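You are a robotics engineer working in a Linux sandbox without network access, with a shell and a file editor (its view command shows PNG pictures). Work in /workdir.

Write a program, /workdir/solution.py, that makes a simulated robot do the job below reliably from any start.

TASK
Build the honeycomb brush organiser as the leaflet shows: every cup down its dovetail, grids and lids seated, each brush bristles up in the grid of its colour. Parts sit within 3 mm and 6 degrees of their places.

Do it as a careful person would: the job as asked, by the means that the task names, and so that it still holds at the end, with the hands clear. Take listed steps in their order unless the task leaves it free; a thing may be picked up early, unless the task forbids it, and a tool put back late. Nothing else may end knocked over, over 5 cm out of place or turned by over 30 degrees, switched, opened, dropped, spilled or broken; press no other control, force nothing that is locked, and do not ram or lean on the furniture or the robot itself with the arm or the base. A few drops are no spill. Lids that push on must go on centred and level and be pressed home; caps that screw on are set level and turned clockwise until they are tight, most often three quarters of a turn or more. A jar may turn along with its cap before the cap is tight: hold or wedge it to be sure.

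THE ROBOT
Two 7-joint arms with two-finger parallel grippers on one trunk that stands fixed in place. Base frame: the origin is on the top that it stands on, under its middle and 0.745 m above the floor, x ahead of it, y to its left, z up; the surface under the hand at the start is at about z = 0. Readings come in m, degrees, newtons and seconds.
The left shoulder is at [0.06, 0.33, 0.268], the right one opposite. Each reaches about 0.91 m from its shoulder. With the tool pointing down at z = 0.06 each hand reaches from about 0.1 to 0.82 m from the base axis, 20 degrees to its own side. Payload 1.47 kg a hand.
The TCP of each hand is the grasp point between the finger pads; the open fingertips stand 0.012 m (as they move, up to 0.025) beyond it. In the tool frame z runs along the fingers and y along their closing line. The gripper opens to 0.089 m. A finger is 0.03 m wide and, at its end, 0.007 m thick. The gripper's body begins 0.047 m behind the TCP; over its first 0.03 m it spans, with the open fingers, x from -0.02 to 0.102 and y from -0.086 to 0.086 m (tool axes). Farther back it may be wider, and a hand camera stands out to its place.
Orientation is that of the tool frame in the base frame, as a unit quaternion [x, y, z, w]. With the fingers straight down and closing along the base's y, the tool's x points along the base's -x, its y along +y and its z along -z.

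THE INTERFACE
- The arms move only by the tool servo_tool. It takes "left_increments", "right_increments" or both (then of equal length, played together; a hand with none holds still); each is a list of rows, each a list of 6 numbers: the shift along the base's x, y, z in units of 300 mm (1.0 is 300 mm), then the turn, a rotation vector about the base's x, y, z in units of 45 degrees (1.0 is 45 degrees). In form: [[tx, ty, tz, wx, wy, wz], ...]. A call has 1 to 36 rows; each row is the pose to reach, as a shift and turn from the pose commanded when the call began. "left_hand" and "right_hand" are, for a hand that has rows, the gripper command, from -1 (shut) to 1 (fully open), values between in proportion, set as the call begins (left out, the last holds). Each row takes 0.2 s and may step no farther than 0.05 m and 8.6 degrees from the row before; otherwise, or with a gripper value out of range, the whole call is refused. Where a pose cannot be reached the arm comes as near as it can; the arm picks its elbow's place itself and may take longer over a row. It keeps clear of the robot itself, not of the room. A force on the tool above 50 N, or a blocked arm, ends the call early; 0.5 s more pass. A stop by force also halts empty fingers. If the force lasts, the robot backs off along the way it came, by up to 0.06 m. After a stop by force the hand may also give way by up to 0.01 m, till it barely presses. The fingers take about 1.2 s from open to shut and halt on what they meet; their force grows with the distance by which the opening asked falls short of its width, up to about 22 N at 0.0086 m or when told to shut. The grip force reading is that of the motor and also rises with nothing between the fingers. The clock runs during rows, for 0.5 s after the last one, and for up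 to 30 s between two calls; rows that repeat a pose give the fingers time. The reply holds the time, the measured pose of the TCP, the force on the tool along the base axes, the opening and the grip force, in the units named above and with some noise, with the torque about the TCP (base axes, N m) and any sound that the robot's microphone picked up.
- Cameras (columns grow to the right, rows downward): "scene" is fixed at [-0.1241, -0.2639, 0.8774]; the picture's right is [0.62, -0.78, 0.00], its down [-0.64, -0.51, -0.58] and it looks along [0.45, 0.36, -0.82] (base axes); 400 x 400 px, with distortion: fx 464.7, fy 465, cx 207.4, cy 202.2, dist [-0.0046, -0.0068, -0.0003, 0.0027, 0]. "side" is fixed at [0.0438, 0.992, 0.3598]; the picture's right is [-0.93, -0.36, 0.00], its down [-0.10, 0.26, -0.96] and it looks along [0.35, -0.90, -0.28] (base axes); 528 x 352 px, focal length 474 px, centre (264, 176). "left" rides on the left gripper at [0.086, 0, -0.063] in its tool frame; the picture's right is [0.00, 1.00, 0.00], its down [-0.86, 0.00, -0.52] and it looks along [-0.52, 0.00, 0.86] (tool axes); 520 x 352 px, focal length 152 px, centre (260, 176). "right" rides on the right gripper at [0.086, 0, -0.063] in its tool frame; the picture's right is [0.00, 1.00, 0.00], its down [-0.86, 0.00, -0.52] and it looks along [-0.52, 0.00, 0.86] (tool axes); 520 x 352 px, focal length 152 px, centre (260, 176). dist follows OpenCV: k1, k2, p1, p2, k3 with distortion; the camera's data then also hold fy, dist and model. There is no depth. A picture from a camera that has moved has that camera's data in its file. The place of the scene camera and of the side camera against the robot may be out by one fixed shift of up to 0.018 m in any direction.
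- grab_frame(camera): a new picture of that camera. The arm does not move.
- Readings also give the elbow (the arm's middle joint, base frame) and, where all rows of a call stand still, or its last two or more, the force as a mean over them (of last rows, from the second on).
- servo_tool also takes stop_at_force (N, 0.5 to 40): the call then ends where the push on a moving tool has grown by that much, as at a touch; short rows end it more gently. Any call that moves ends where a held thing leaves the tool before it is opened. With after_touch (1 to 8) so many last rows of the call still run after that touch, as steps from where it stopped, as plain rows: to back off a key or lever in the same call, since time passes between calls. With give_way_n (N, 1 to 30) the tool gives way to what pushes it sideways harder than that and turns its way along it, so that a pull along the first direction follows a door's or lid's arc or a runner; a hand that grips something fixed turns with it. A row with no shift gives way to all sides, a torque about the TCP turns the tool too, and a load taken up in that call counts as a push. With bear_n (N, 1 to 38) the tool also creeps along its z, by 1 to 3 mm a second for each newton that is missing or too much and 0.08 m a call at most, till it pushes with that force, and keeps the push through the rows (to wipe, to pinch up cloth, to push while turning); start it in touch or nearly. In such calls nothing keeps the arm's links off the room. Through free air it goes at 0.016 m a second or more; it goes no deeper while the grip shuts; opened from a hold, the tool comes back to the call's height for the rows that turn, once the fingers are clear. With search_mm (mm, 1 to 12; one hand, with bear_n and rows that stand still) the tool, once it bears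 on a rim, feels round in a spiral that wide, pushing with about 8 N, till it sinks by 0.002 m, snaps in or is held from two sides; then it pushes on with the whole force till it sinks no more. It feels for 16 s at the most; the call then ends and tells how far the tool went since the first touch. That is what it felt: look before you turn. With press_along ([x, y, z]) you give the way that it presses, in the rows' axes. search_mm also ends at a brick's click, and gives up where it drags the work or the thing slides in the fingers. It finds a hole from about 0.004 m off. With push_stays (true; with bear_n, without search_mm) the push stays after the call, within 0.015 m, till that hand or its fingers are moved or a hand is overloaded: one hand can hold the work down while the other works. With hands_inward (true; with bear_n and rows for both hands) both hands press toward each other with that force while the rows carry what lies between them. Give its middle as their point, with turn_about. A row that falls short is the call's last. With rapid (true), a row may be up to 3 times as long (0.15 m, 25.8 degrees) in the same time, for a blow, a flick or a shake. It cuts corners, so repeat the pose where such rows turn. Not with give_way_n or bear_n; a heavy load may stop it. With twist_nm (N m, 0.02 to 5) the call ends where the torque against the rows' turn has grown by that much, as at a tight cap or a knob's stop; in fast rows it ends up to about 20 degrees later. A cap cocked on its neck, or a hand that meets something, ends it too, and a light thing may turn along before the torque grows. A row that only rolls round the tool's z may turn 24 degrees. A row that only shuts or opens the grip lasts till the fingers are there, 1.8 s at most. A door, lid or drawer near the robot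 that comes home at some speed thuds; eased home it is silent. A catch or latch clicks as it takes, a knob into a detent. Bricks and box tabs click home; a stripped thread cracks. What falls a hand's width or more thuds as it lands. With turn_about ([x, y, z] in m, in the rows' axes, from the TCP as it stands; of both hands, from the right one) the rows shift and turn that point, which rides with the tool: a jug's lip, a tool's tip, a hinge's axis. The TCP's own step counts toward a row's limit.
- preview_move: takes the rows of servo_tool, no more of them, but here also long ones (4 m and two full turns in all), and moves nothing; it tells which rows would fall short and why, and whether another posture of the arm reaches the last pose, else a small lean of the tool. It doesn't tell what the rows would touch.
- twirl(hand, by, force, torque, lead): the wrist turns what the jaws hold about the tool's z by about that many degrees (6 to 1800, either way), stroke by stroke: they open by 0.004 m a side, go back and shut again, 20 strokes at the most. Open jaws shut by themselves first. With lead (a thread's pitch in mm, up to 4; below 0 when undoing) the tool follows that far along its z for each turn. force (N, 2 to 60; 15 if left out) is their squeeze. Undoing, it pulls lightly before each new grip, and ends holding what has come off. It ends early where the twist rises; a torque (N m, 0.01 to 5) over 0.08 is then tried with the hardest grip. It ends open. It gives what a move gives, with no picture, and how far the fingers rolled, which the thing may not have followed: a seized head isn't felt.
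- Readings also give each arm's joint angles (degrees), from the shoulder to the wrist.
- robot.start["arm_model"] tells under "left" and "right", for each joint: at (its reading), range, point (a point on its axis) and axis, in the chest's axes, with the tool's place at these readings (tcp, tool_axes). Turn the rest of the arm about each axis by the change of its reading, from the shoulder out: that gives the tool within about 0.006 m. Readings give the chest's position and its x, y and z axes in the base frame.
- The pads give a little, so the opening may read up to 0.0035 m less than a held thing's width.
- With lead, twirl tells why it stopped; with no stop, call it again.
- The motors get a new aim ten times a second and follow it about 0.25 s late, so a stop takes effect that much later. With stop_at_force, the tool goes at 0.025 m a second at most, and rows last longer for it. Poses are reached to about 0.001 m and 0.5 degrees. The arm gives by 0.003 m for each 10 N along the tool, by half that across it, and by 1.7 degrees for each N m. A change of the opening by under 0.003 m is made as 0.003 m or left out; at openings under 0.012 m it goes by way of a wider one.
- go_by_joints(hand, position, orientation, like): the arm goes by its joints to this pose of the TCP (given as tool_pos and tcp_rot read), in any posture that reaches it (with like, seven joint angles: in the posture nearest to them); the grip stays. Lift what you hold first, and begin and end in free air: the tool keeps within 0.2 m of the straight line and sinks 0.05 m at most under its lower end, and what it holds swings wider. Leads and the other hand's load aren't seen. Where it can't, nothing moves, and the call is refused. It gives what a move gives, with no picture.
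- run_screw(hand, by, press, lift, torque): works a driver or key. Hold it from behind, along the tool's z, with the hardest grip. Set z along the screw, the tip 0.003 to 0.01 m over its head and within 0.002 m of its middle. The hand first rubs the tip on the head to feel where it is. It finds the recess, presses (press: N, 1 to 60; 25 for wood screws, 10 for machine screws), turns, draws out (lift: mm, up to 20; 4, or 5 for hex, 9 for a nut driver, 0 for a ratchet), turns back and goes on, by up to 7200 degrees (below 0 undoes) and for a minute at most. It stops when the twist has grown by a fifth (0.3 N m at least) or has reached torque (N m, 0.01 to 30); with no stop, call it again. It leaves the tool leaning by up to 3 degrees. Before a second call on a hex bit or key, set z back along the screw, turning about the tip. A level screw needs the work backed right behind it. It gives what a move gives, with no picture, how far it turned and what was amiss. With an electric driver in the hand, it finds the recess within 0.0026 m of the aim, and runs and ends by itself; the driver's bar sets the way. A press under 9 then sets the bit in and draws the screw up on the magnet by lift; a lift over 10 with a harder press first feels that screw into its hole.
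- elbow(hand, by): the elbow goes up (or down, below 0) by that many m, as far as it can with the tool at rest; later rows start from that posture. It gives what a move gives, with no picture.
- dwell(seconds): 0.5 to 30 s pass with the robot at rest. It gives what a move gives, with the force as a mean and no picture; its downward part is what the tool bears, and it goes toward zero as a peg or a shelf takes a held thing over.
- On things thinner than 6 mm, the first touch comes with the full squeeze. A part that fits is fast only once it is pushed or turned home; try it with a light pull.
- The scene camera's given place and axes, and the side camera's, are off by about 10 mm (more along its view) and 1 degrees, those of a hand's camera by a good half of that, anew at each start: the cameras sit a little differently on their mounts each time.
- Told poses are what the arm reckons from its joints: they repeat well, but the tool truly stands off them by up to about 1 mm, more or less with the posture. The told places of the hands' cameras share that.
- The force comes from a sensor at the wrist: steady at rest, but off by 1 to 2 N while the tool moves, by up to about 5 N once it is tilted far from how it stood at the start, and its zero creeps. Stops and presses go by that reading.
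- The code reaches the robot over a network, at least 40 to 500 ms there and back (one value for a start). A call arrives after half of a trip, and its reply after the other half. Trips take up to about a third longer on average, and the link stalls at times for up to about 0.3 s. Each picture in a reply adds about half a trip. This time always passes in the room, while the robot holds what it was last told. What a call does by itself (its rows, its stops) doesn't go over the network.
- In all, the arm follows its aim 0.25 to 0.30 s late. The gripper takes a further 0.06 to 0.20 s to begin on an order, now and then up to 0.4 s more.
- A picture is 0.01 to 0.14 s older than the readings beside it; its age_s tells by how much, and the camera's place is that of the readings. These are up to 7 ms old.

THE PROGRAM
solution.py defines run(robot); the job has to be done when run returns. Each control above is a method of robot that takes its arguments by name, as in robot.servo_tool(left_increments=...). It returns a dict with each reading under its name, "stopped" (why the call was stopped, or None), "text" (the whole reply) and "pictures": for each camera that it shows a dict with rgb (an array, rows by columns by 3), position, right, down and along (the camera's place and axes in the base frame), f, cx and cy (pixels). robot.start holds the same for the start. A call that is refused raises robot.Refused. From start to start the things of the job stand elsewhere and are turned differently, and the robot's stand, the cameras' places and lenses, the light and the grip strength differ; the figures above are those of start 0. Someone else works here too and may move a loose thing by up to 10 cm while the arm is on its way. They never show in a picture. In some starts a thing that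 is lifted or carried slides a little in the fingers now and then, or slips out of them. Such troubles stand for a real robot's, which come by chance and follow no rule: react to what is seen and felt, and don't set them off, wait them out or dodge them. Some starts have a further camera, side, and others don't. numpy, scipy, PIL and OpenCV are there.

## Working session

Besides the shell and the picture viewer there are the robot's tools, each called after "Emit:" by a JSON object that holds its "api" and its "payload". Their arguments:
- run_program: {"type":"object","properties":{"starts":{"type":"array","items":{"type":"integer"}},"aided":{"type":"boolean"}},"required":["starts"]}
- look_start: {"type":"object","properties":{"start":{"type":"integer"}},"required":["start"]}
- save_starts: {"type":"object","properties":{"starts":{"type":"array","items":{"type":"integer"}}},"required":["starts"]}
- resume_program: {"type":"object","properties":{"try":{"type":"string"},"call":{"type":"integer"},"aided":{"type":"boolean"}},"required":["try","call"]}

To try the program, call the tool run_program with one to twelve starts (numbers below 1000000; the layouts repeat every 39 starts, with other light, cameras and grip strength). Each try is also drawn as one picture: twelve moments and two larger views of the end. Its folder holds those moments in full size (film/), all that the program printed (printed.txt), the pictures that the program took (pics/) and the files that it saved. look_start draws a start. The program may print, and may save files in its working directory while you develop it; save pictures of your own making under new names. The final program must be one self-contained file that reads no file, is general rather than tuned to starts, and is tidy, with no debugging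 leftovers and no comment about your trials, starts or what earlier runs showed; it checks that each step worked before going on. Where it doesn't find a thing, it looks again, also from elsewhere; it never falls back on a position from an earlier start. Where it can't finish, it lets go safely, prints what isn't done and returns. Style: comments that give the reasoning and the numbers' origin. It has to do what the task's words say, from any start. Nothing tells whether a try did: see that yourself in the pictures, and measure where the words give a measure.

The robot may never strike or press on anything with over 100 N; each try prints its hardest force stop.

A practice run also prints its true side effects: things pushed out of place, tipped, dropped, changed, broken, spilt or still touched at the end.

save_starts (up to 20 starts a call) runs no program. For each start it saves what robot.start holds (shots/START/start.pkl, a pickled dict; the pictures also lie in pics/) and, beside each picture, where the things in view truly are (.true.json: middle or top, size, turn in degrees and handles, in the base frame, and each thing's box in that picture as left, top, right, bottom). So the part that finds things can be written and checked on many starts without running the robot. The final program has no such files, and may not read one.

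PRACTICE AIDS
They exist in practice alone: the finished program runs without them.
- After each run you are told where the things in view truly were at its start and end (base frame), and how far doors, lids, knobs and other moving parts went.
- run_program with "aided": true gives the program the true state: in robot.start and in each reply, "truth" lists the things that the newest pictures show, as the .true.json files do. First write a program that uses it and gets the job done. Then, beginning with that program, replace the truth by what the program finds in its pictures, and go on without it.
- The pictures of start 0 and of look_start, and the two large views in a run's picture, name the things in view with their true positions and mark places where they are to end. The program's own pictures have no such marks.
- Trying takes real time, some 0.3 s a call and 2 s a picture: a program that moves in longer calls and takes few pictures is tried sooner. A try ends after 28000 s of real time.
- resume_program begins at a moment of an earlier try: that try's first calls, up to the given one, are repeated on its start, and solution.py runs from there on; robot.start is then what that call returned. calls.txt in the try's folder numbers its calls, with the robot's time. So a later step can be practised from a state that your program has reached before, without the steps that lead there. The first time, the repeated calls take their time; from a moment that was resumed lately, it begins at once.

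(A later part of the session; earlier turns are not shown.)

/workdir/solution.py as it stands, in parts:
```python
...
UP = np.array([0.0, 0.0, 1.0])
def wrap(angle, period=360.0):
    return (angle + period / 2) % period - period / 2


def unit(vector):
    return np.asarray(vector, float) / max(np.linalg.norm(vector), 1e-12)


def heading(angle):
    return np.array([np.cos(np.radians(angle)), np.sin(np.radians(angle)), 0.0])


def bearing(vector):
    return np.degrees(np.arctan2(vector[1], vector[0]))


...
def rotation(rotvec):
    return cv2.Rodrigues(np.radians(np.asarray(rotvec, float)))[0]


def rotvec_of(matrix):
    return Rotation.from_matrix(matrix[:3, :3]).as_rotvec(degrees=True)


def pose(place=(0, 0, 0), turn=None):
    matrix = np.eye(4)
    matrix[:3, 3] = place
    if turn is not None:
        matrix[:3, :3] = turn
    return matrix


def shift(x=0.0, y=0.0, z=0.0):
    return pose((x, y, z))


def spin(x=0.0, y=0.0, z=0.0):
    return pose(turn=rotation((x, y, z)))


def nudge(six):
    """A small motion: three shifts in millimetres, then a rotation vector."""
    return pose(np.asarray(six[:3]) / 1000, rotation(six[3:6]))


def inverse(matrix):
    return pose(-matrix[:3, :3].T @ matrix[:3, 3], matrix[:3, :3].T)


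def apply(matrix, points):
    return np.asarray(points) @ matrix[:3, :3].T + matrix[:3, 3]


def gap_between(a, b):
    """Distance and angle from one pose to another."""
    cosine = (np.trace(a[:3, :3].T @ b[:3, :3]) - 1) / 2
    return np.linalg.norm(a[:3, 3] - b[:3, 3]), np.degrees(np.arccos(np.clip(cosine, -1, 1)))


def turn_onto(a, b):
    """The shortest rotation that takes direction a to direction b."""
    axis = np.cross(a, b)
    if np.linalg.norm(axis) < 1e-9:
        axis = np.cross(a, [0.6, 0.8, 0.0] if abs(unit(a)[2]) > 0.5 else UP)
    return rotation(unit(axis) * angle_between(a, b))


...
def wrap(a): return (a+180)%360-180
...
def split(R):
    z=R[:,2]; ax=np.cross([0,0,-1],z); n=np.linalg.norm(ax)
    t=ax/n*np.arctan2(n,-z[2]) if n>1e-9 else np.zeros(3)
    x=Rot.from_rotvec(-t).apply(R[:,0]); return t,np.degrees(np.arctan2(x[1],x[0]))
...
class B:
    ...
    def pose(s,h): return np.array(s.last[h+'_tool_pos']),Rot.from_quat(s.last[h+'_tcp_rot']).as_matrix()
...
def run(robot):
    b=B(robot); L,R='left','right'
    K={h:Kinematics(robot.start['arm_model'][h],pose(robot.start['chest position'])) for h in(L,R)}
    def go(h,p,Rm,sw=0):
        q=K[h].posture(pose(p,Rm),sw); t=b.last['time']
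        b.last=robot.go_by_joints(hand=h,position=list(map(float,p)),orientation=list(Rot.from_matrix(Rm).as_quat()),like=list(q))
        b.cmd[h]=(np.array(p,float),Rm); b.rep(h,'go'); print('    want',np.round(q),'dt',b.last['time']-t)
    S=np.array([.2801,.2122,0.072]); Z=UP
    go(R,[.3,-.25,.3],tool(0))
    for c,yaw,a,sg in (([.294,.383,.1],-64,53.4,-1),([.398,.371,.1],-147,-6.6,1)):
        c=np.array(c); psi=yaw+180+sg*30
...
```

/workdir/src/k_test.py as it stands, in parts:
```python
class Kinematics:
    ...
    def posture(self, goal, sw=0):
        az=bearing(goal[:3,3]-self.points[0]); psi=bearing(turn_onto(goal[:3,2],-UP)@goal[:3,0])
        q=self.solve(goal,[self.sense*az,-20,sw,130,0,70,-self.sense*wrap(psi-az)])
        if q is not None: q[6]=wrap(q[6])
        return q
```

View /workdir/v/a.png

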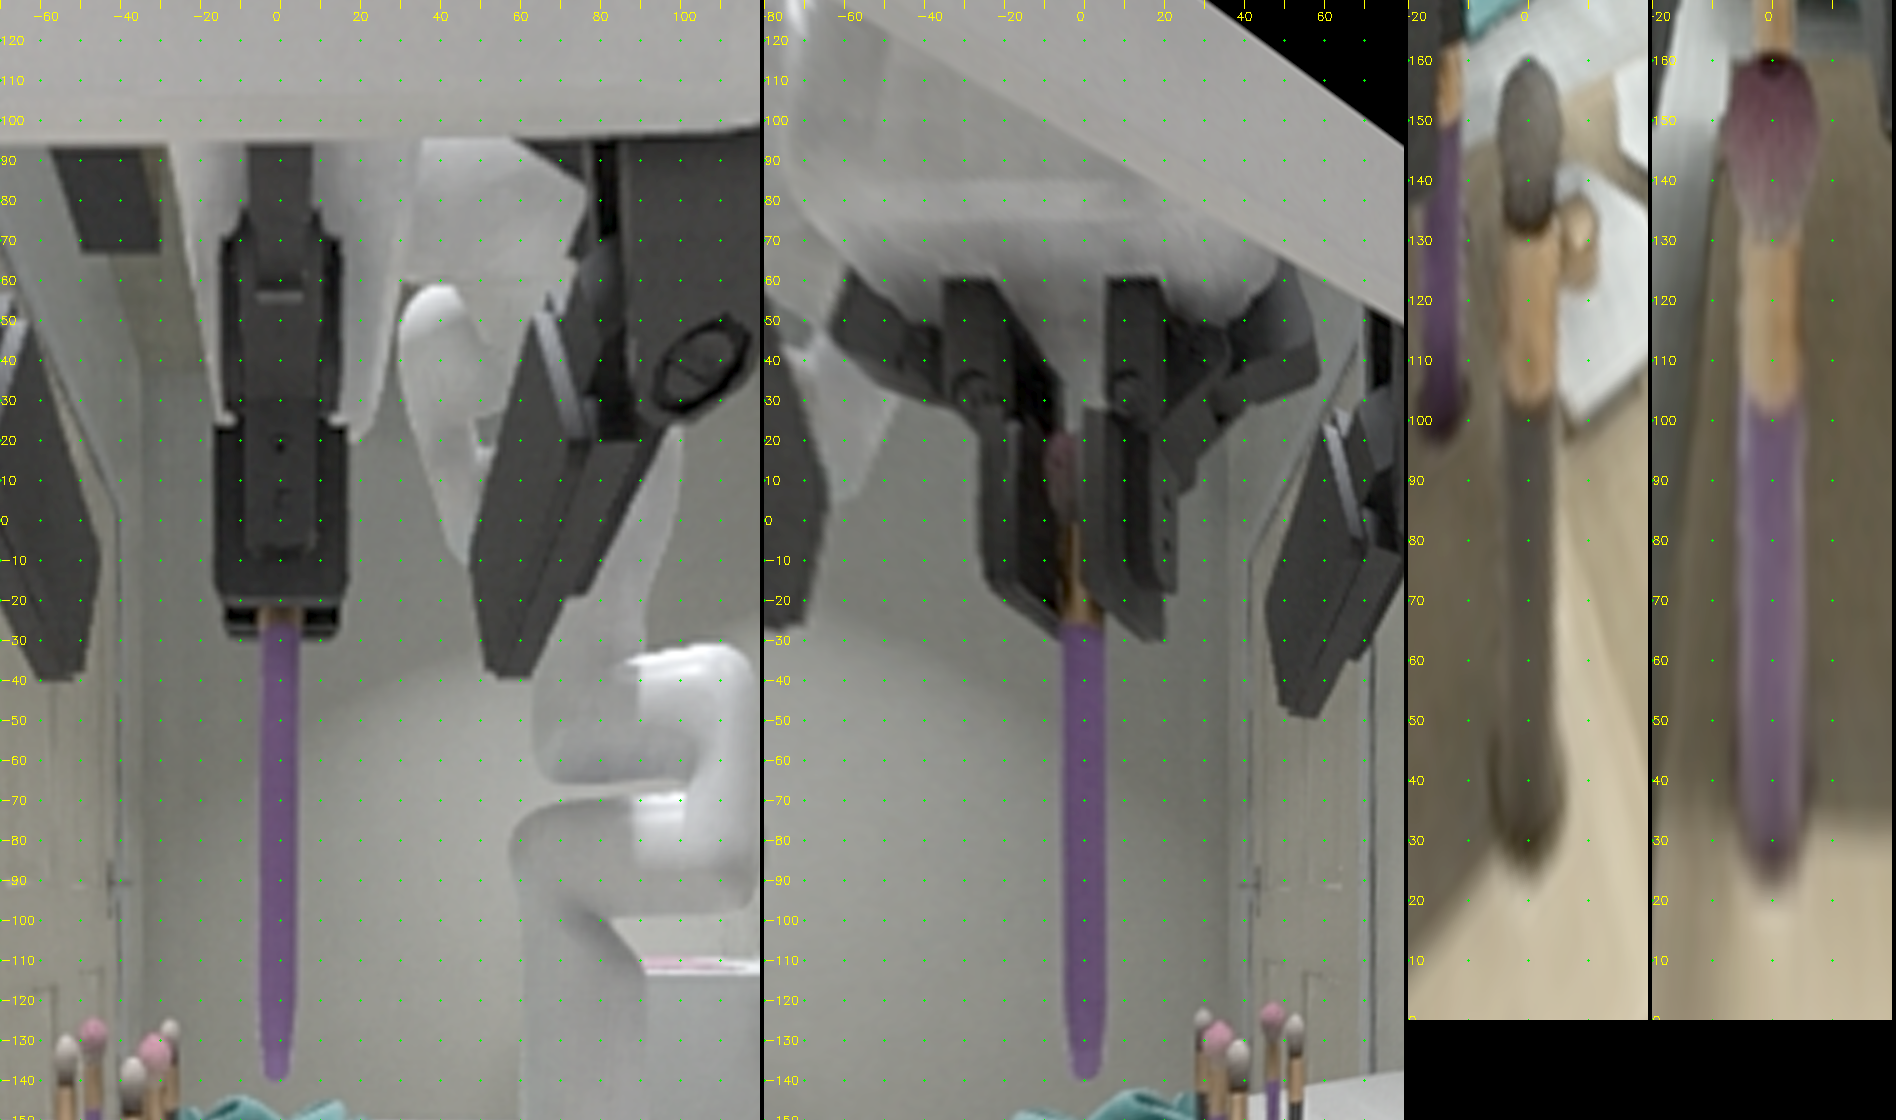

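View /workdir/v/b.png

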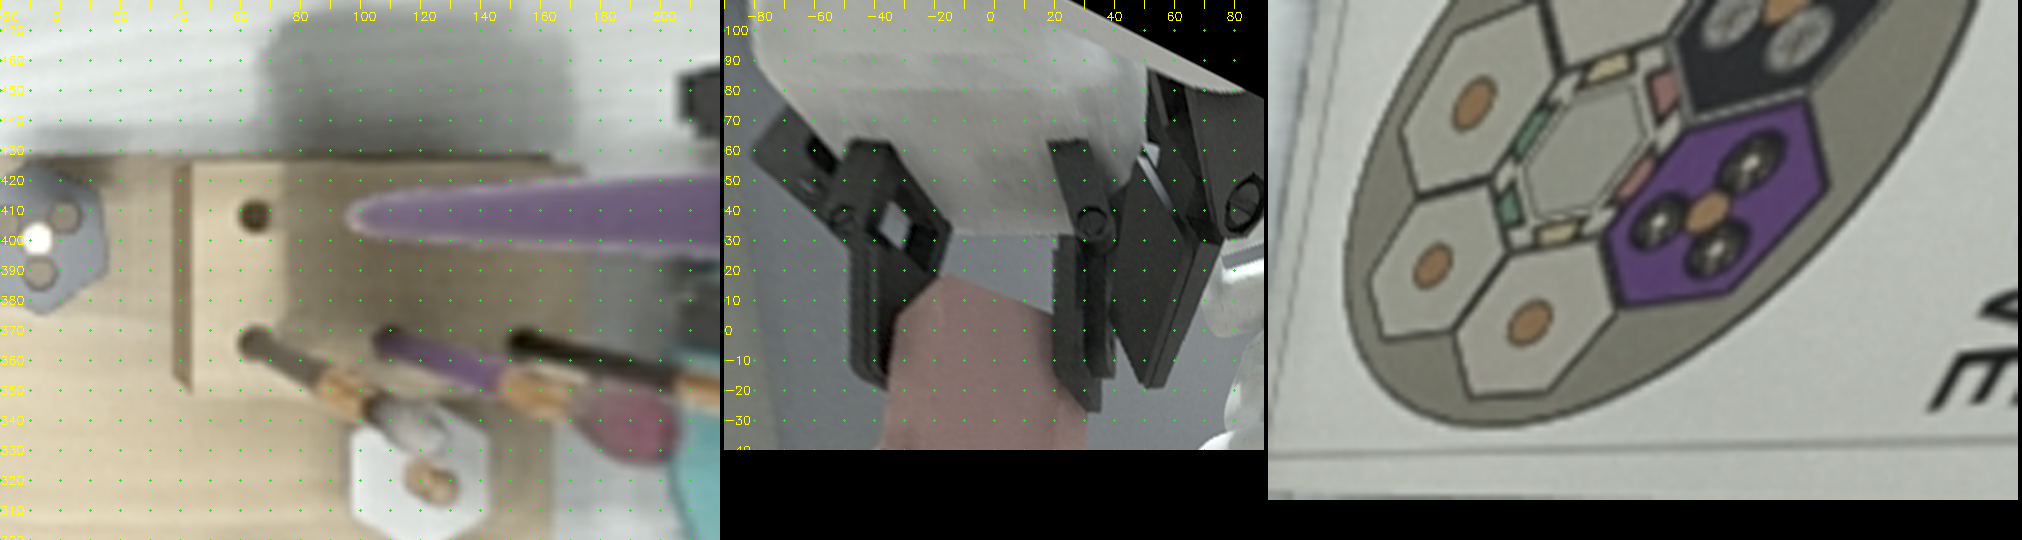

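```bash
cd /workdir; rm src/k_test.py; cat > src/b_shapes.py <<'E'


# ----------------------------------------------------------------------------
# Shapes. The sizes are the kit's, measured on its parts. Every part has its
# origin in the middle of its foot and z upward; a cup has its rail on +x.
# ----------------------------------------------------------------------------
FLAT = 0.0255           # half the width across flats of cup, lid, grid and hub
MOUTH = 0.023           # the same inside a cup
CUP_HEIGHT = {"tall": 0.092, "medium": 0.070, "low": 0.048}
CUP_FLOOR = 0.003
PLATE_TOP, HUB_TOP = 0.012, 0.072
SEAT_RADIUS = 0.0529    # hub axis to cup axis, in the middle of the dovetail's 1.3 mm of play
PLUG, LID_TOP, KNOB_TOP = 0.009, 0.012, 0.027
KNOB_RADIUS = {"lid": 0.0075, "black grid": 0.006, "purple grid": 0.006}
HOLE_RING, HOLE_RADIUS = 0.0131, 0.0063
HOLE_ANGLES = (30, 150, 270)
BRUSH_LENGTH = 0.160
BRUSH_RADII = {"black brush": (0.0043, 0.0055), "purple brush": (0.005, 0.008)}  # handle, head
BOARD_TOP, RACK_TOP = 0.008, 0.050
CUPS, COVERS, BRUSHES = tuple(CUP_HEIGHT), tuple(KNOB_RADIUS), tuple(BRUSH_RADII)


def polygon(radius, corners, first=0.0):
    return np.array([heading(first + 360 * k / corners)[:2] for k in range(corners)]) * radius


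def hexagon(flat):
    return polygon(flat / np.cos(np.pi / 6), 6, 30)


def rectangle(x0, x1, y0, y1):
    return np.array([(x0, y0), (x1, y0), (x1, y1), (x0, y1)])


def turned(outline, angle):
    return np.asarray(outline) @ rotation((0, 0, angle))[:2, :2].T


def sides(outline):
    return zip(outline, np.roll(outline, -1, axis=0))


class Shape:
    """A thing as the program knows it.

    marks:  points on its edges, each with the edge's direction and a weight
    rods:   cones about z, whose outline depends on where they are seen from
    solids: convex bodies, as planes, that hide what lies behind them
    skin:   points on its surface that the hand has to keep clear of
    paint:  points on its surface that show its colour
    """

    def __init__(self):
        self.marks, self.rods, self.solids, self.skin, self.paint = [], [], [], [], []

    def line(self, a, b, count, weight=1.0):
        a, b = np.array(a, float), np.array(b, float)
        for share in (np.arange(count) + 0.75) / (count + 0.5):
            self.marks.append([*(a + (b - a) * share), *unit(b - a), weight])

    def ring(self, outline, z, count, weight=1.0):
        for a, b in sides(outline):
            self.line([*a, z], [*b, z], count, weight)

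    def circle(self, radius, z, count, weight=1.0, middle=(0, 0, 0)):
        for angle in np.arange(count) * 360 / count:
            self.marks.append([*(heading(angle) * radius + middle + UP * z), *heading(angle + 90), weight])

    def posts(self, outline, z0, z1, count, weight=1.0):
        for corner in outline:
            self.line([*corner, z0], [*corner, z1], count, weight)

    def solid(self, outline, z0, z1):
        planes = [[0, 0, 1, -z1], [0, 0, -1, z0]]
        for a, b in sides(np.asarray(outline, float)):
            normal = unit([b[1] - a[1], a[0] - b[0]])
            normal *= np.sign(normal @ (a - np.mean(outline, axis=0)))
            planes.append([*normal, 0, -normal @ a])
        self.solids.append(planes)

    def wall(self, outline, z0, z1, step=0.004):
        for a, b in sides(np.asarray(outline, float)):
            for point in np.linspace(a, b, int(np.linalg.norm(b - a) / step) + 1, endpoint=False):
                self.skin += [[*point, z] for z in np.linspace(z0, z1, int((z1 - z0) / step) + 2)]

    def done(self):
        most = max((len(planes) for planes in self.solids), default=1)
        self.solids = np.array([p + p[:1] * (most - len(p)) for p in self.solids], np.float32).reshape(-1, most, 4)
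        self.solids[..., 3] += 1e-4     # shrunk a hair, so that no edge is hidden by its own body
        self.marks = np.array(self.marks, float).reshape(-1, 7)
        self.skin = np.array(self.skin, float).reshape(-1, 3)
        self.paint = np.array(self.paint, float).reshape(-1, 3)
        cloud = np.vstack([self.skin, self.marks[:, :3]])
        self.middle = (cloud.min(axis=0) + cloud.max(axis=0)) / 2
        self.reach = np.linalg.norm(cloud - self.middle, axis=1).max()
        return self

    def edges(self, eye):
        """The marks, with those of the rods' outlines as seen from eye."""
        found = [self.marks]
        for r0, z0, r1, z1, count, weight in self.rods:
            share = ((np.arange(count) + 0.75) / (count + 0.5))[:, None]
            slope = (r1 - r0) / (z1 - z0)
            cosine = (r0 + slope * (eye[2] - z0)) / max(np.hypot(*eye[:2]), 1e-6)
            for side in (1, -1) if abs(cosine) < 0.95 else ():
                out = heading(bearing(eye) + side * np.degrees(np.arccos(cosine)))
                a, b = out * r0 + UP * z0, out * r1 + UP * z1
                found.append(np.hstack([a + (b - a) * share, np.tile([*unit(b - a), weight], (count, 1))]))
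        return np.vstack(found)

    def hides(self, eye, points):
        """Which lines of sight from eye to the points pass through the body."""
        planes = self.solids.transpose(1, 0, 2)
        start = (planes[..., :3] @ eye.astype(np.float32) + planes[..., 3])[..., None]
        end = planes[..., :3] @ points.T.astype(np.float32) + planes[..., 3:]
        with np.errstate(all="ignore"):
            crossing = start / (start - end)
        enters = np.where(start > 0, np.where(end > 0, 2, crossing), 0).max(axis=0)
        leaves = np.where((start <= 0) & (end > 0), crossing, 1).min(axis=0)
        return (enters < leaves).any(axis=0)


def stand_shape():
    """A round plate and a hollow hub, whose corner posts form six dovetail slots."""
    shape = Shape()
    bore, back, mouth, root = 0.0163, 0.0199, 0.0062, 0.0101
    corner = FLAT * np.tan(np.pi / 6)
    slot = np.array([(FLAT, -corner), (FLAT, -mouth), (back, -root), (back, root), (FLAT, mouth), (FLAT, corner)])
    shape.ring(hexagon(bore), HUB_TOP, 5)
    shape.ring(hexagon(bore), PLATE_TOP, 2, 0.3)
    shape.circle(0.09, PLATE_TOP - 0.001, 48, 0.3)
    shape.solid(polygon(0.088, 6), 0, PLATE_TOP - 0.002)
    for angle in range(0, 360, 60):
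        face = turned(slot, angle)
        for a, b, count in zip(face, face[1:], (2, 1, 4, 1, 2)):
            shape.line([*a, HUB_TOP], [*b, HUB_TOP], count, 1.0 if count != 2 else 0.6)
        shape.posts(face[[1, 4]], PLATE_TOP, HUB_TOP, 4, 0.6)
        shape.solid(turned(rectangle(bore, back, -0.0113, 0.0113), angle), PLATE_TOP, HUB_TOP)
        shape.solid(np.vstack([face[3:], turned(slot[1:3], angle + 60)]), PLATE_TOP, HUB_TOP)
    shape.wall(hexagon(FLAT), PLATE_TOP, HUB_TOP)
    shape.wall(hexagon(bore), HUB_TOP - 0.001, HUB_TOP)
    for radius in (0.09, 0.075, 0.06, 0.045):
        shape.wall(polygon(radius, 24), PLATE_TOP - 0.001, PLATE_TOP, 0.01)
    return shape.done()


RAIL = np.array([(FLAT, -0.0044), (0.0317, -0.0078), (0.0317, 0.0078), (FLAT, 0.0044)])
RAIL_TOP = 0.042


def add_rail(shape):
    for a, b, count in zip(RAIL, RAIL[1:], (1, 4, 1)):
        shape.line([*a, RAIL_TOP], [*b, RAIL_TOP], count)
    shape.posts(RAIL[1:3], 0.002, RAIL_TOP, 7)
    shape.solid(RAIL, 0.002, RAIL_TOP)
    shape.wall(RAIL, 0.0, RAIL_TOP)
    return shape


def cup_shape(height):
    """A cup's body, alike from all six sides. A 1.5 mm chamfer runs round its foot."""
    shape = Shape()
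    shape.ring(hexagon(FLAT), height, 5)
    shape.ring(hexagon(MOUTH), height, 5)
    shape.ring(hexagon(FLAT), 0.0015, 4, 0.6)
    shape.ring(hexagon(MOUTH), CUP_FLOOR, 3, 0.5)
    shape.posts(hexagon(FLAT), 0.0015, height, int(height / 0.009))
    for angle in range(0, 360, 60):
        # The walls overlap at the corners, so that no line of sight slips through a seam.
        wall = [(MOUTH, -0.0161), (FLAT, -0.0147), (FLAT, 0.0147), (MOUTH, 0.0161)]
        shape.solid(turned(wall, angle), 0.0015, height)
        for radius, share in itertools.product((MOUTH, FLAT), (0.25, 0.55, 0.85)):
            shape.paint.append(heading(angle) * radius + heading(angle + 90) * 0.006 + UP * height * share)
    shape.solid(hexagon(MOUTH + 0.001), 0, CUP_FLOOR)
    shape.wall(hexagon(FLAT), 0, height)
    return shape


def cover_shape(kind):
    """A lid or a grid: a plug, a plate and a round knob; a grid has three holes as well."""
    shape, knob = Shape(), KNOB_RADIUS[kind]
    shape.ring(hexagon(FLAT - 0.0002), LID_TOP, 6)
    shape.ring(hexagon(FLAT - 0.0002), PLUG, 2, 0.3)
    shape.ring(hexagon(0.021), 0, 3, 0.4)
    shape.circle(knob - 0.0003, KNOB_TOP - 0.0003, 12, 0.7)
    shape.circle(knob, LID_TOP, 10, 0.7)
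    shape.rods.append((knob, LID_TOP, knob, KNOB_TOP, 3, 0.7))
    for angle in HOLE_ANGLES if kind != "lid" else ():
        shape.circle(HOLE_RADIUS, LID_TOP, 10, 0.8, heading(angle) * HOLE_RING)
    shape.solid(hexagon(FLAT - 0.0002), PLUG, LID_TOP)
    shape.solid(hexagon(0.021), 0, PLUG)
    shape.solid(polygon(knob - 0.0004, 8), LID_TOP, KNOB_TOP - 0.0003)
    shape.wall(hexagon(FLAT), PLUG, LID_TOP)
    shape.wall(hexagon(0.015), LID_TOP - 0.001, LID_TOP)
    shape.wall(hexagon(0.022), 0, 0.001)
    shape.wall(polygon(knob, 10), LID_TOP, KNOB_TOP)
    shape.paint = [[*point, z] for point in polygon(0.0195, 6) for z in (0, LID_TOP)]
    shape.paint += [[*point, LID_TOP] for point in polygon(0.0235, 6, 30)]
    return shape.done()


FERRULE = (0.112, 0.136)


def brush_shape(kind):
    """A handle with a tapered end, a copper ferrule and an egg-shaped head."""
    shape, (handle, head) = Shape(), BRUSH_RADII[kind]
    profile = [(0.6 * handle, 0.002), (handle, 0.02), (handle, FERRULE[0]), (handle, FERRULE[1]),
               (head, 0.146), (0.9 * head, 0.153)]
    for ((r0, z0), (r1, z1)), count in zip(zip(profile, profile[1:]), (3, 12, 4, 2, 1)):
        shape.rods.append((r0, z0, r1, z1, count, 1.0))
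        shape.solid(polygon(min(r0, r1) * 0.98, 6), z0, z1)
        shape.wall(polygon(max(r0, r1), 8), z0, z1, 0.005)
    for z in FERRULE:
        shape.circle(handle, z, 10, 0.7)
    shape.wall(polygon(0.6 * head, 6), BRUSH_LENGTH - 0.001, BRUSH_LENGTH)
    shape.paint = [[*point, z] for point in polygon(handle, 6) for z in (0.06, 0.075, 0.09, 0.1)]
    return shape.done()


def prism_shape(outline, z0, z1, step=0.01):
    """A plain obstacle."""
    shape = Shape()
    shape.solid(outline, z0, z1)
    middle = np.mean(outline, axis=0)
    shape.wall(outline, z0, z1, step)
    for share in (0.7, 0.4, 0.1):
        shape.wall(middle + (outline - middle) * share, z1 - 0.001, z1, step)
    return shape.done()


SHAPES = {"stand": stand_shape()}
SHAPES.update({kind: add_rail(cup_shape(height)).done() for kind, height in CUP_HEIGHT.items()})
SHAPES.update({kind: cover_shape(kind) for kind in COVERS})
SHAPES.update({kind: brush_shape(kind) for kind in BRUSHES})
PLAIN_CUPS = {kind: cup_shape(height).done() for kind, height in CUP_HEIGHT.items()}
RAIL_ALONE = add_rail(Shape()).done()


# ----------------------------------------------------------------------------
# The gripper, in the tool frame.
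# ----------------------------------------------------------------------------
FULL_OPENING = 0.089
MOUNT = pose((0.086, 0, -0.063), spin(y=-31.2)[:3, :3] @ spin(z=90)[:3, :3])    # the hand camera as told


def fingertip(gap):
    """How far the tips stand beyond the TCP: they swing on 55 mm links, from 12 mm (open) to 25 mm."""
    return np.sqrt(0.055 ** 2 - (gap / 2 - 0.009) ** 2) - 0.030


def hand_boxes(gap):
    """The hand as boxes, each [low corner, high corner]. The first four are the fingers."""
    tip, y = fingertip(gap), gap / 2
    one_side = [[(-0.015, y, tip - 0.05), (0.015, y + 0.007, tip)],                      # pad
                [(-0.009, y + 0.007, tip - 0.05), (0.009, y + 0.013, tip - 0.009)],      # its backing
                [(-0.015, y + 0.002, -0.06), (0.015, y + 0.021, tip - 0.046)],           # inner link
                [(-0.009, y + 0.013, -0.06), (0.009, y + 0.034, tip - 0.040)],           # outer link
                [(-0.009, y + 0.030, -0.10), (0.009, y + 0.050, tip - 0.054)]]
    boxes = []
    for low, high in one_side:
        boxes += [[low, high], [(low[0], -high[1], low[2]), (high[0], -low[1], high[2])]]
    boxes += [[(-0.021, -0.05, -0.08), (0.021, 0.05, -0.047)],      # body, widening toward the wrist
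              [(-0.038, -0.05, -0.25), (0.038, 0.05, -0.075)],
              [(-0.060, -0.025, -0.13), (-0.030, 0.025, -0.075)],   # box on its back
              [(0.030, -0.008, -0.125), (0.095, 0.008, -0.065)],    # camera bracket
              [(0.068, -0.020, -0.090), (0.112, 0.020, -0.045)]]    # camera
    return np.array(boxes)


def hand_shape(gap):
    """What the hand hides from its own camera, with 1 mm to spare."""
    shape = Shape()
    for low, high in hand_boxes(gap)[:12] + np.array([-0.001, 0.001])[:, None]:
        shape.solid(rectangle(low[0], high[0], low[1], high[1]), low[2], high[2])
        shape.skin += [low, high]
    return shape.done()
E
cat > src/c_vision.py <<'E'


# ----------------------------------------------------------------------------
# Vision: a thing is found by laying its shape over the edges in the pictures.
# ----------------------------------------------------------------------------
class View:
    """One picture of a hand camera."""

    def __init__(self, picture, arm):
        axes = np.array([picture["right"], picture["down"], picture["along"]]).T
        self.told = pose(picture["position"], Rotation.from_matrix(axes).as_matrix())
        self.tool = self.told @ inverse(MOUNT)
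        self.arm, self.hand = arm, hand_shape(arm.gap)
        self.rgb = np.ascontiguousarray(picture["rgb"], np.uint8)
        self.focal = float(picture["f"])
        self.centre = np.array([picture["cx"], picture["cy"]]) - 0.5   # pixel middles lie on whole numbers
        self.size = np.array(self.rgb.shape[1::-1])
        self.fields = {}

    @property
    def camera(self):
        return self.told @ self.arm.camera_error

    @property
    def tones(self):
        """The picture, smoothed against grain; the root makes edges in shade count like those in light."""
        return self.cached("tones", lambda: cv2.GaussianBlur(16 * np.sqrt(self.rgb + np.float32(8)), (0, 0), 0.6))

    def cached(self, key, make):
        if key not in self.fields:
            self.fields[key] = make()
        return self.fields[key]

    def pixels(self, points):
        """Where points, given in the camera's frame, lie in the picture."""
        return points[..., :2] / np.maximum(points[..., 2:], 1e-3) * self.focal + self.centre

    def shows(self, points, others=()):
        """Which points of the room are in the picture, hidden neither by the hand nor by others."""
        camera = self.camera
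        local = apply(inverse(camera), points)
        spots = self.pixels(local)
        clear = (local[:, 2] > 0.02) & np.all((spots > 3) & (spots < self.size - 4), axis=1)
        for shape, place in [(self.hand, self.tool), *others]:
            if not clear.any():
                break
            back = inverse(place)
            eye, ends = apply(back, camera[:3, 3]), apply(back, points[clear])
            rays = ends - eye
            share = np.clip(rays @ (shape.middle - eye) / (rays * rays).sum(axis=1), 0, 1)
            if np.linalg.norm(eye + rays * share[:, None] - shape.middle, axis=1).min() < shape.reach:
                clear[clear] = ~shape.hides(eye, ends)
        return clear

    def visible_edges(self, shape, place, others=()):
        marks = shape.edges(apply(inverse(place), self.camera[:3, 3]))
        return marks[self.shows(apply(place, marks[:, :3]), [(shape, place), *others])]

    def match(self, marks, to_camera, span):
        """Look across each mark, span pixels either way, for the picture's edge.

        Gives the edge's offset, how clear it is (0 to 1), the mark's weight, and how the
        offset changes with the twelve numbers of to_camera.
        """
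        points = apply(to_camera, marks[:, :3])
        spots = self.pixels(points)
        along = self.pixels(points + marks[:, 3:6] @ to_camera[:3, :3].T * 1e-3) - spots
        scale = np.linalg.norm(along, axis=1) + 1e-9
        along /= scale[:, None]
        across = along[:, ::-1] * (1, -1)
        steps = np.arange(-span - 1, span + 1.01, 0.5)
        line = spots[:, None] + across[:, None] * steps[:, None]
        profile = sum(cv2.remap(self.tones, (line + k * along[:, None]).astype(np.float32), None, cv2.INTER_CUBIC,
                                borderMode=cv2.BORDER_REPLICATE) for k in (-1, 0, 1)) / 3
        slope = np.linalg.norm(profile[:, 2:] - profile[:, :-2], axis=2)
        before, here, after = slope[:, :-2], slope[:, 1:-1], slope[:, 2:]
        offsets = steps[2:-2] + 0.25 * (after - before) / np.maximum(2 * here - before - after, 1e-6)
        # Grain alone gives slopes of about 2 a pixel; an edge counts half at 6.
        clarity = ((here >= before) & (here > after)) * here ** 2 / (here ** 2 + 6.0 ** 2)
        best = np.arange(len(marks)), (clarity * np.exp(-2 * (steps[2:-2] / span) ** 2)).argmax(axis=1)
        depth = np.maximum(points[:, 2:], 1e-3)
        rate = np.hstack([across, -(across * points[:, :2]).sum(axis=1, keepdims=True) / depth]) * self.focal / depth
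        rate = rate[:, :, None] * np.hstack([marks[:, :3], np.ones((len(marks), 1))])[:, None]
        # Marks are about 4 mm apart: those that crowd closer than 3 pixels share their weight.
        weight = marks[:, 6] * np.minimum(1, scale * 4 / 3)
        return np.where(clarity[best] > 0, offsets[best], 0), clarity[best], weight, rate.reshape(-1, 12)

    def edge_field(self, blur):
        """Edge directions, as doubled angles so that dark to light equals light to dark, spread by blur."""
        def make():
            dx, dy = (cv2.Sobel(self.tones, cv2.CV_32F, *order, scale=1 / 8) for order in ((1, 0), (0, 1)))
            power = (dx * dx + dy * dy).sum(axis=2) + 6.0 ** 2
            field = np.dstack([(dy * dy - dx * dx).sum(axis=2) / power, -2 * (dx * dy).sum(axis=2) / power])
            field = cv2.GaussianBlur(field * self.open_part()[..., None], (0, 0), blur)
            return np.dstack([field, self.open_part()])
        return self.cached(("edges", blur), make)

    def open_part(self):
        """1 where the picture shows the room and 0 where it shows the hand."""
        def make():
            spots = np.dstack(np.meshgrid(np.arange(1.5, self.size[0], 4), np.arange(1.5, self.size[1], 4)))
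            rays = np.dstack([(spots - self.centre) / self.focal, np.ones(spots.shape[:2])]).reshape(-1, 3)
            lens = MOUNT @ self.arm.camera_error
            hidden = self.hand.hides(lens[:3, 3], apply(lens, rays)).reshape(spots.shape[:2])
            hidden = ndimage.binary_dilation(hidden)
            return cv2.resize(np.float32(~hidden), tuple(self.size), interpolation=cv2.INTER_NEAREST)
        return self.cached("open", make)

    def colours(self, points):
        """Colours at points of the room, as shares of the white of the table."""
        def make():
            pixels = self.rgb[self.open_part() > 0][::7].astype(np.float32) + 1
            grey = pixels[pixels.max(axis=1) < 1.3 * pixels.min(axis=1)]
            grey = grey if len(grey) > 100 else pixels
            level = grey.sum(axis=1)
            white = np.median(grey[level >= np.percentile(level, 60)], axis=0)
            return cv2.GaussianBlur(self.rgb / white, (0, 0), 0.7)
        spots = np.clip(np.round(self.pixels(apply(inverse(self.camera), points))), 0, self.size - 1).astype(int)
        return self.cached("colours", make)[spots[..., 1], spots[..., 0]]


class Fit:
    """How a shape lies over the pictures: its pose, the share of its visible edges that the
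    pictures bear out, and how much of it was visible (in marks)."""

    def __init__(self, place, support, seen):
        self.pose, self.support, self.seen = place, support, seen


def adjust(terms, slack, spans):
    """Least squares on the distances from marks to the pictures' edges.

    terms: (view, marks, function from the unknowns to the marks' frame in the camera's)
    slack: how far each unknown is expected to lie from 0
    spans: how many pixels far to look for edges, round by round
    """
    unknowns, steps = np.zeros(len(slack)), np.eye(len(slack)) * 0.01
    prior = np.diag(0.5 / np.square(slack))     # edges are good to about 0.7 pixels, as neighbours err alike
    terms = [term for term in terms if len(term[1])]
    for span in spans if terms else ():
        rows = []
        for view, marks, frame in terms:
            now = frame(unknowns)
            offset, clarity, weight, rate = view.match(marks, now, span)
            change = np.array([(frame(unknowns + step) - now)[:3].ravel() for step in steps]).T / 0.01
            rows.append(np.column_stack([offset, clarity * weight, rate @ change]))
        rows = np.vstack(rows)
        offset, weight, jacobian, move = rows[:, 0], rows[:, 1], rows[:, 2:], np.zeros(len(slack))
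        for _ in range(4):
            robust = weight / (1 + ((offset - jacobian @ move) / (0.25 * span)) ** 2)
            move = np.linalg.solve(jacobian.T @ (jacobian * robust[:, None]) + prior,
                                   jacobian.T @ (robust * offset) - prior @ unknowns)
        unknowns = unknowns + move
    return unknowns


def judge(shape, place, views, others=(), edges=None):
    borne = seen = 0.0
    for view in views:
        marks = view.visible_edges(shape, place, others) if edges is None else edges(view)
        if len(marks):
            offset, clarity, weight, _ = view.match(marks, inverse(view.camera) @ place, 2)
            borne += (weight * clarity * np.exp(-(offset / 0.8) ** 2)).sum()
            seen += weight.sum()
    return Fit(place, borne / max(seen, 1e-6), seen)


# Slack in millimetres and degrees along and about a thing's own axes.
FREE = (8, 8, 8, 10, 10, 10)
ON_TABLE = (8, 8, 0.01, 0.01, 0.01, 8)
WIDE, NARROW = (5, 4, 3, 2, 2, 1.5), (3, 2, 1.5, 1.5)


def refine(shape, place, views, others=(), slack=FREE, spans=WIDE, pivot=None):
    """Settle a rough pose onto the pictures' edges."""
    pivot = shift(*(shape.middle if pivot is None else pivot))
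    start, back = place @ pivot, inverse(pivot)
    terms = [(view, view.visible_edges(shape, place, others),
              lambda x, first=inverse(view.camera) @ start: first @ nudge(x) @ back) for view in views]
    return judge(shape, start @ nudge(adjust(terms, slack, spans)) @ back, views, others)


def sweep(view, marks, places, blur):
    """Lay marks, already turned, at many places of the room.

    Gives for each place the agreement with the picture's edges and the weight of the marks in sight.
    """
    back = inverse(view.camera).astype(np.float32)
    points, along = (np.float32(marks[:, k:k + 3]) @ back[:3, :3].T for k in (0, 3))
    origins = apply(back, np.float32(places))
    x, y, z = (origins[:, k, None] + points[:, k] for k in range(3))
    z = np.maximum(z, 1e-3)
    x, y = x / z, y / z
    dx, dy = along[:, 0] - x * along[:, 2], along[:, 1] - y * along[:, 2]
    centre = np.float32(view.centre)
    found = cv2.remap(view.edge_field(blur), x * view.focal + centre[0], y * view.focal + centre[1], cv2.INTER_LINEAR)
    agreement = (found[..., 0] * (dx * dx - dy * dy) + found[..., 1] * 2 * dx * dy) / (dx * dx + dy * dy + 1e-6)
    weight = np.float32(marks[:, 6])
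    return agreement @ weight, found[..., 2] @ weight


def search(marks_for, turns, places, views, blur=1.5):
    """Try every turn at every place; give each place's best score and the turn that has it.

    marks_for(view, turn) gives the marks to try, about the point that is to lie at the place.
    Views count the more the nearer they are and the more of the marks they show.
    """
    scores = np.zeros((len(turns), len(places)), np.float32)
    nearness = [np.float32(np.minimum(1, 0.2 / np.linalg.norm(places - view.camera[:3, 3], axis=1)) ** 3)
                for view in views]
    for row, turn in zip(scores, turns):
        total = np.full(len(places), 2.0, np.float32)     # keeps a few stray marks from scoring high
        for view, near in zip(views, nearness):
            marks = marks_for(view, turn)
            if len(marks) and near.max() > 0.05:
                marks = np.hstack([marks[:, :3] @ turn.T, marks[:, 3:6] @ turn.T, marks[:, 6:]])
                agreement, weight = sweep(view, marks, places, blur)
                row += agreement * near
                total += weight * near
        row /= total
    return scores.max(axis=0), scores.argmax(axis=0)


def lattice(low, high, step):
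    axes = [np.linspace(a, b, int(round((b - a) / step)) + 1) for a, b in zip(low, high)]
    return np.array(np.meshgrid(*axes)).reshape(3, -1).T


def peaks(scores, places, apart, most):
    """Indices of the best places that lie at least apart from each other."""
    scores, found = scores.copy(), []
    while len(found) < most and scores.max() > 0:
        found.append(scores.argmax())
        scores[np.linalg.norm(places - places[found[-1]], axis=1) < apart] = 0
    return found
E
cat > src/d_arm.py <<'E'


# ----------------------------------------------------------------------------
# The arms.
# ----------------------------------------------------------------------------
class Setback(Exception):
    """A step did not work; the job looks again and tries anew."""


def hand_pose(place, camera_side, pitch=0.0):
    """The tool pointing down, its camera toward the heading camera_side; pitch lifts the camera's side."""
    return pose(place, rotation((0, 0, camera_side)) @ rotation((180, 0, 0)) @ rotation((0, pitch, 0)))


def between(a, b, share):
    return pose(a[:3, 3] + (b[:3, 3] - a[:3, 3]) * share,
                rotation(rotvec_of(b[:3, :3] @ a[:3, :3].T) * share) @ a[:3, :3])


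class Arm:
    def __init__(self, robot, name):
        self.robot, self.name = robot, name
        model = robot.start["arm_model"][name]
        chest = pose(robot.start["chest position"], np.array(robot.start["chest axes"]).T)
        self.zero, self.limits = np.array(model["at"]), np.array(model["range"])
        self.points = apply(chest, model["point"])
        self.axes = np.array([unit(chest[:3, :3] @ axis) for axis in model["axis"]])
        self.home = chest @ pose(model["tcp"], Rotation.from_matrix(np.array(model["tool_axes"]).T).as_matrix())
        self.shoulder = self.points[0]
        self.camera_error = np.eye(4)
        self.take(robot.start)
        self.aim = self.tool

    def take(self, reply):
        self.tool = pose(reply[self.name + "_tool_pos"], Rotation.from_quat(reply[self.name + "_tcp_rot"]).as_matrix())
        self.joints = np.array(reply[self.name + "_joint angles"], float)
        self.gap = reply[self.name + "_finger_gap"]
        self.force = np.array(reply[self.name + "_wrist_force"])
        return reply["stopped"]

    # Kinematics, used to choose postures and to foresee where the links pass.
    def forward(self, joints):
        """The tool's pose, and a point on each joint's axis with that axis."""
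        turn, offset, points, axes = np.eye(3), np.zeros(3), [], []
        for point, axis, angle in zip(self.points, self.axes, joints - self.zero):
            points.append(turn @ point + offset)
            axes.append(turn @ axis)
            turn = turn @ rotation(axis * angle)
            offset = points[-1] - turn @ point
        return pose(offset, turn) @ self.home, np.array(points), np.array(axes)

    def solve(self, goal, joints):
        """Joint angles near the given ones that reach goal, with the third (the elbow's swing) kept."""
        joints, free = np.array(joints, float), [0, 1, 3, 4, 5, 6]
        for _ in range(25):
            tool, points, axes = self.forward(joints)
            turn = cv2.Rodrigues(goal[:3, :3] @ tool[:3, :3].T)[0].ravel()
            error = np.concatenate([goal[:3, 3] - tool[:3, 3], 0.2 * turn])     # a radian counts as 0.2 m
            if np.linalg.norm(error) < 3e-4:
                return joints
            jacobian = np.vstack([np.cross(axes, tool[:3, 3] - points).T, 0.2 * axes.T])[:, free]
            step = np.degrees(jacobian.T @ np.linalg.solve(jacobian @ jacobian.T + 1e-5 * np.eye(6), error))
            joints[free] += step * min(1, 30 / np.abs(step).max())
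        return None

    def allows(self, joints):
        return (joints is not None and np.all(joints > self.limits[:, 0] + 5) and np.all(joints < self.limits[:, 1] - 5)
                and joints[3] > 35)     # the elbow well short of straight

    def postures(self, goal):
        """Postures that reach goal: elbow up first, then swung aside, then with the wrist turned over,
        which reaches closest to the arm's own foot."""
        wrist = goal[:3, 3] - 0.247 * goal[:3, 2] - self.shoulder
        if np.linalg.norm(wrist) > 0.72:
            return
        sense, out = np.sign(self.axes[0, 2]), bearing(wrist)
        roll = -sense * (bearing(turn_onto(goal[:3, 2], -UP) @ goal[:3, 0]) - out)
        for swing, over in ((0, 0), (25, 0), (-25, 0), (55, 0), (-55, 0), (20, 1), (-20, 1), (50, 1), (-50, 1)):
            joints = self.solve(goal, [sense * out, -20, swing, 130, 180 * over, 70 - 140 * over, roll + 180 * over])
            if joints is not None and self.allows(wrap(joints + (0, 0, 0, -90, 0, 0, 0)) + (0, 0, 0, 90, 0, 0, 0)):
                yield wrap(joints)

    # Motion.
    def rows(self, poses):
        return [[*((p[:3, 3] - self.aim[:3, 3]) / 0.3), *(rotvec_of(p[:3, :3] @ self.aim[:3, :3].T) / 45)]
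                for p in poses]

    def servo(self, poses, **options):
        stopped = self.take(self.robot.servo_tool(**{self.name + "_increments": self.rows(poses)}, **options))
        # After a stop, or short of its aim, the robot counts the next rows from about where the tool is.
        distance, angle = gap_between(self.tool, poses[-1])
        self.aim = self.tool if stopped or distance > 0.002 or angle > 1.5 else poses[-1]
        return stopped

    def line(self, goal, speed):
        distance, angle = gap_between(self.aim, goal)
        count = int(np.clip(np.ceil(max(distance / (0.2 * speed), angle / 7)), 1, 35))
        return [between(self.aim, goal, k / count) for k in range(1, count + 1)]

    def glide(self, goal, speed=0.15):
        """Go straight through free air and come to rest."""
        for _ in range(3):
            if self.servo(self.line(goal, speed) + [goal]):
                raise Setback("the %s hand was stopped on its way" % self.name)
            if self.aim is goal:
                return
        raise Setback("the %s hand falls short of its goal" % self.name)

    def probe(self, goal, force, speed=0.025):
        """Go straight until the push has grown by force. Gives the distance left to go."""
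        self.servo(self.line(goal, speed), stop_at_force=force)
        return gap_between(self.tool, goal)[0]

    def can_follow(self, poses):
        return "short" not in self.robot.preview_move(**{self.name + "_increments": self.rows(poses)})["text"]

    def swing(self, goal, joints):
        """Go by the joints into a chosen posture."""
        try:
            reply = self.robot.go_by_joints(hand=self.name, position=goal[:3, 3].tolist(), like=joints.tolist(),
                                            orientation=Rotation.from_matrix(goal[:3, :3]).as_quat().tolist())
        except self.robot.Refused as refusal:
            raise Setback("the %s arm cannot swing there: %s" % (self.name, refusal))
        stopped = self.take(reply)
        self.aim = self.tool if stopped or gap_between(self.tool, goal)[0] > 0.003 else goal
        if stopped:
            raise Setback("the %s arm was stopped in its swing" % self.name)

    def set_gap(self, width):
        self.servo([self.aim], **{self.name + "_hand": float(np.clip(2 * width / FULL_OPENING - 1, -1, 1))})

    def look(self):
        return View(self.robot.grab_frame(camera=self.name)["pictures"][self.name], self)
E
cat > tools/rec.py <<'E'


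# ---- development only: record every call ----
import pickle as _pk, time as _tm, traceback as _tb
class _Rec:
    def __init__(s,robot):
        s._r=robot; s.start=robot.start; s.Refused=robot.Refused; s.f=open('calls.pkl','wb'); s.n=0; s.t=0; s.truth=None
        _pk.dump(('start',{},dict(robot.start,pictures={c:dict(p) for c,p in robot.start['pictures'].items()})),s.f)
    def __getattr__(s,name):
        def call(**k):
            try: r=getattr(s._r,name)(**k)
            except s.Refused as e:
                _pk.dump((name,k,{'refused':str(e)}),s.f); s.f.flush(); print('   REFUSED',name,str(e)[:300]); raise
            s.n+=1; s.t=r.get('time',s.t); s.truth=r.get('truth',s.truth)
            _pk.dump((name,k,dict(r,pictures={c:dict(p) for c,p in (r.get('pictures') or {}).items()})),s.f); s.f.flush()
            if r.get('stopped') and 'as much as was asked' not in r['stopped']: print('   STOP',s.n,name,r['stopped'][:200])
            for l in r.get('text','').split('\n'):
                if 'sound' in l or 'heard' in l or 'thud' in l: print('   SOUND',s.n,l[:200])
            return r
        return call
_run=run
def run(robot):
    t=_tm.time(); c=_tm.process_time(); rec=_Rec(robot)
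    global DEV; DEV=rec
    try: _run(rec)
    finally: print('calls',rec.n,'sim',rec.t,'real',round(_tm.time()-t),'cpu',round(_tm.process_time()-c))
E
cat > tools/x_survey.py <<'E'
def run(robot):
    L,R=Arm(robot,'left'),Arm(robot,'right')
    def go(a,T):
        q=min(list(a.postures(T))[:1],key=lambda q:np.abs(q-a.joints).max()); a.swing(T,q)
    def cam(eye,side,pitch):
        T=hand_pose((0,0,0),side,pitch); T[:3,3]=np.array(eye)-T[:3,:3]@MOUNT[:3,3]; return T
    def inward(a,p,off): return bearing(a.shoulder-np.array(p))+off
    S=np.array([t['centre'] for t in robot.start['truth'] if 'stand' in t['name']][0])*[1,1,0]
    p=(.25,-.5,.33); go(R,hand_pose(p,inward(R,p,-35)))
    for a,off,pts in ((L,35,[(.40,.13),(.26,.20),(.42,.32),(.27,.42),(.42,.50),(.38,.67),(.21,.60)]),(R,-35,[(.36,-.22),(.21,-.15),(.38,-.05),(.22,.03),(.35,.14)])):
        for x,y in pts:
            go(a,cam((x,y,.30),inward(a,(x,y,0),off),15)); a.look()
        for rel,pitch,back in ((120,10,.02),(40,-25,.07),(-40,0,.05),(-120,-25,.09)):
            side=inward(a,S,180)+rel*np.sign(off)
            eye=S+heading(side)*back+UP*(.225 if pitch<-5 else .275 if pitch<5 else .29)
            T=cam(eye,side,pitch)
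            if not list(a.postures(T)): print('no posture',a.name,rel); continue
            try: go(a,T); a.look()
            except Setback as e: print(e)
        p=(.25,.62,.33) if a is L else (.25,-.5,.33); go(a,hand_pose(p,inward(a,p,off)))
E
cat src/[a-d]_*.py tools/x_survey.py tools/rec.py > solution.py; python3 -c "
import time;t=time.time()
exec(open('solution.py').read()); print(time.time()-t); print(MOUNT.round(3)); print({k:(len(s.marks),len(s.skin),s.solids.shape) for k,s in SHAPES.items()}); print([fingertip(g) for g in (0,.015,.051,.089)])"
```

```text
0.4781227111816406
[[ 0.    -0.855 -0.518  0.086]
 [ 1.     0.     0.     0.   ]
 [ 0.    -0.518  0.855 -0.063]
 [ 0.     0.     0.     1.   ]]
{'stand': (198, 1308, (13, 8, 4)), 'tall': (182, 1332, (8, 8, 4)), 'medium': (164, 1044, (8, 8, 4)), 'low': (152, 804, (8, 8, 4)), 'lid': (88, 340, (3, 10, 4)), 'black grid': (118, 290, (3, 10, 4)), 'purple grid': (118, 290, (3, 10, 4)), 'black brush': (20, 308, (5, 8, 4)), 'purple brush': (20, 368, (5, 8, 4))}
[np.float64(0.024258639865002145), np.float64(0.024979541649599077), np.float64(0.02246665607793201), np.float64(0.01200892762258994)]
```

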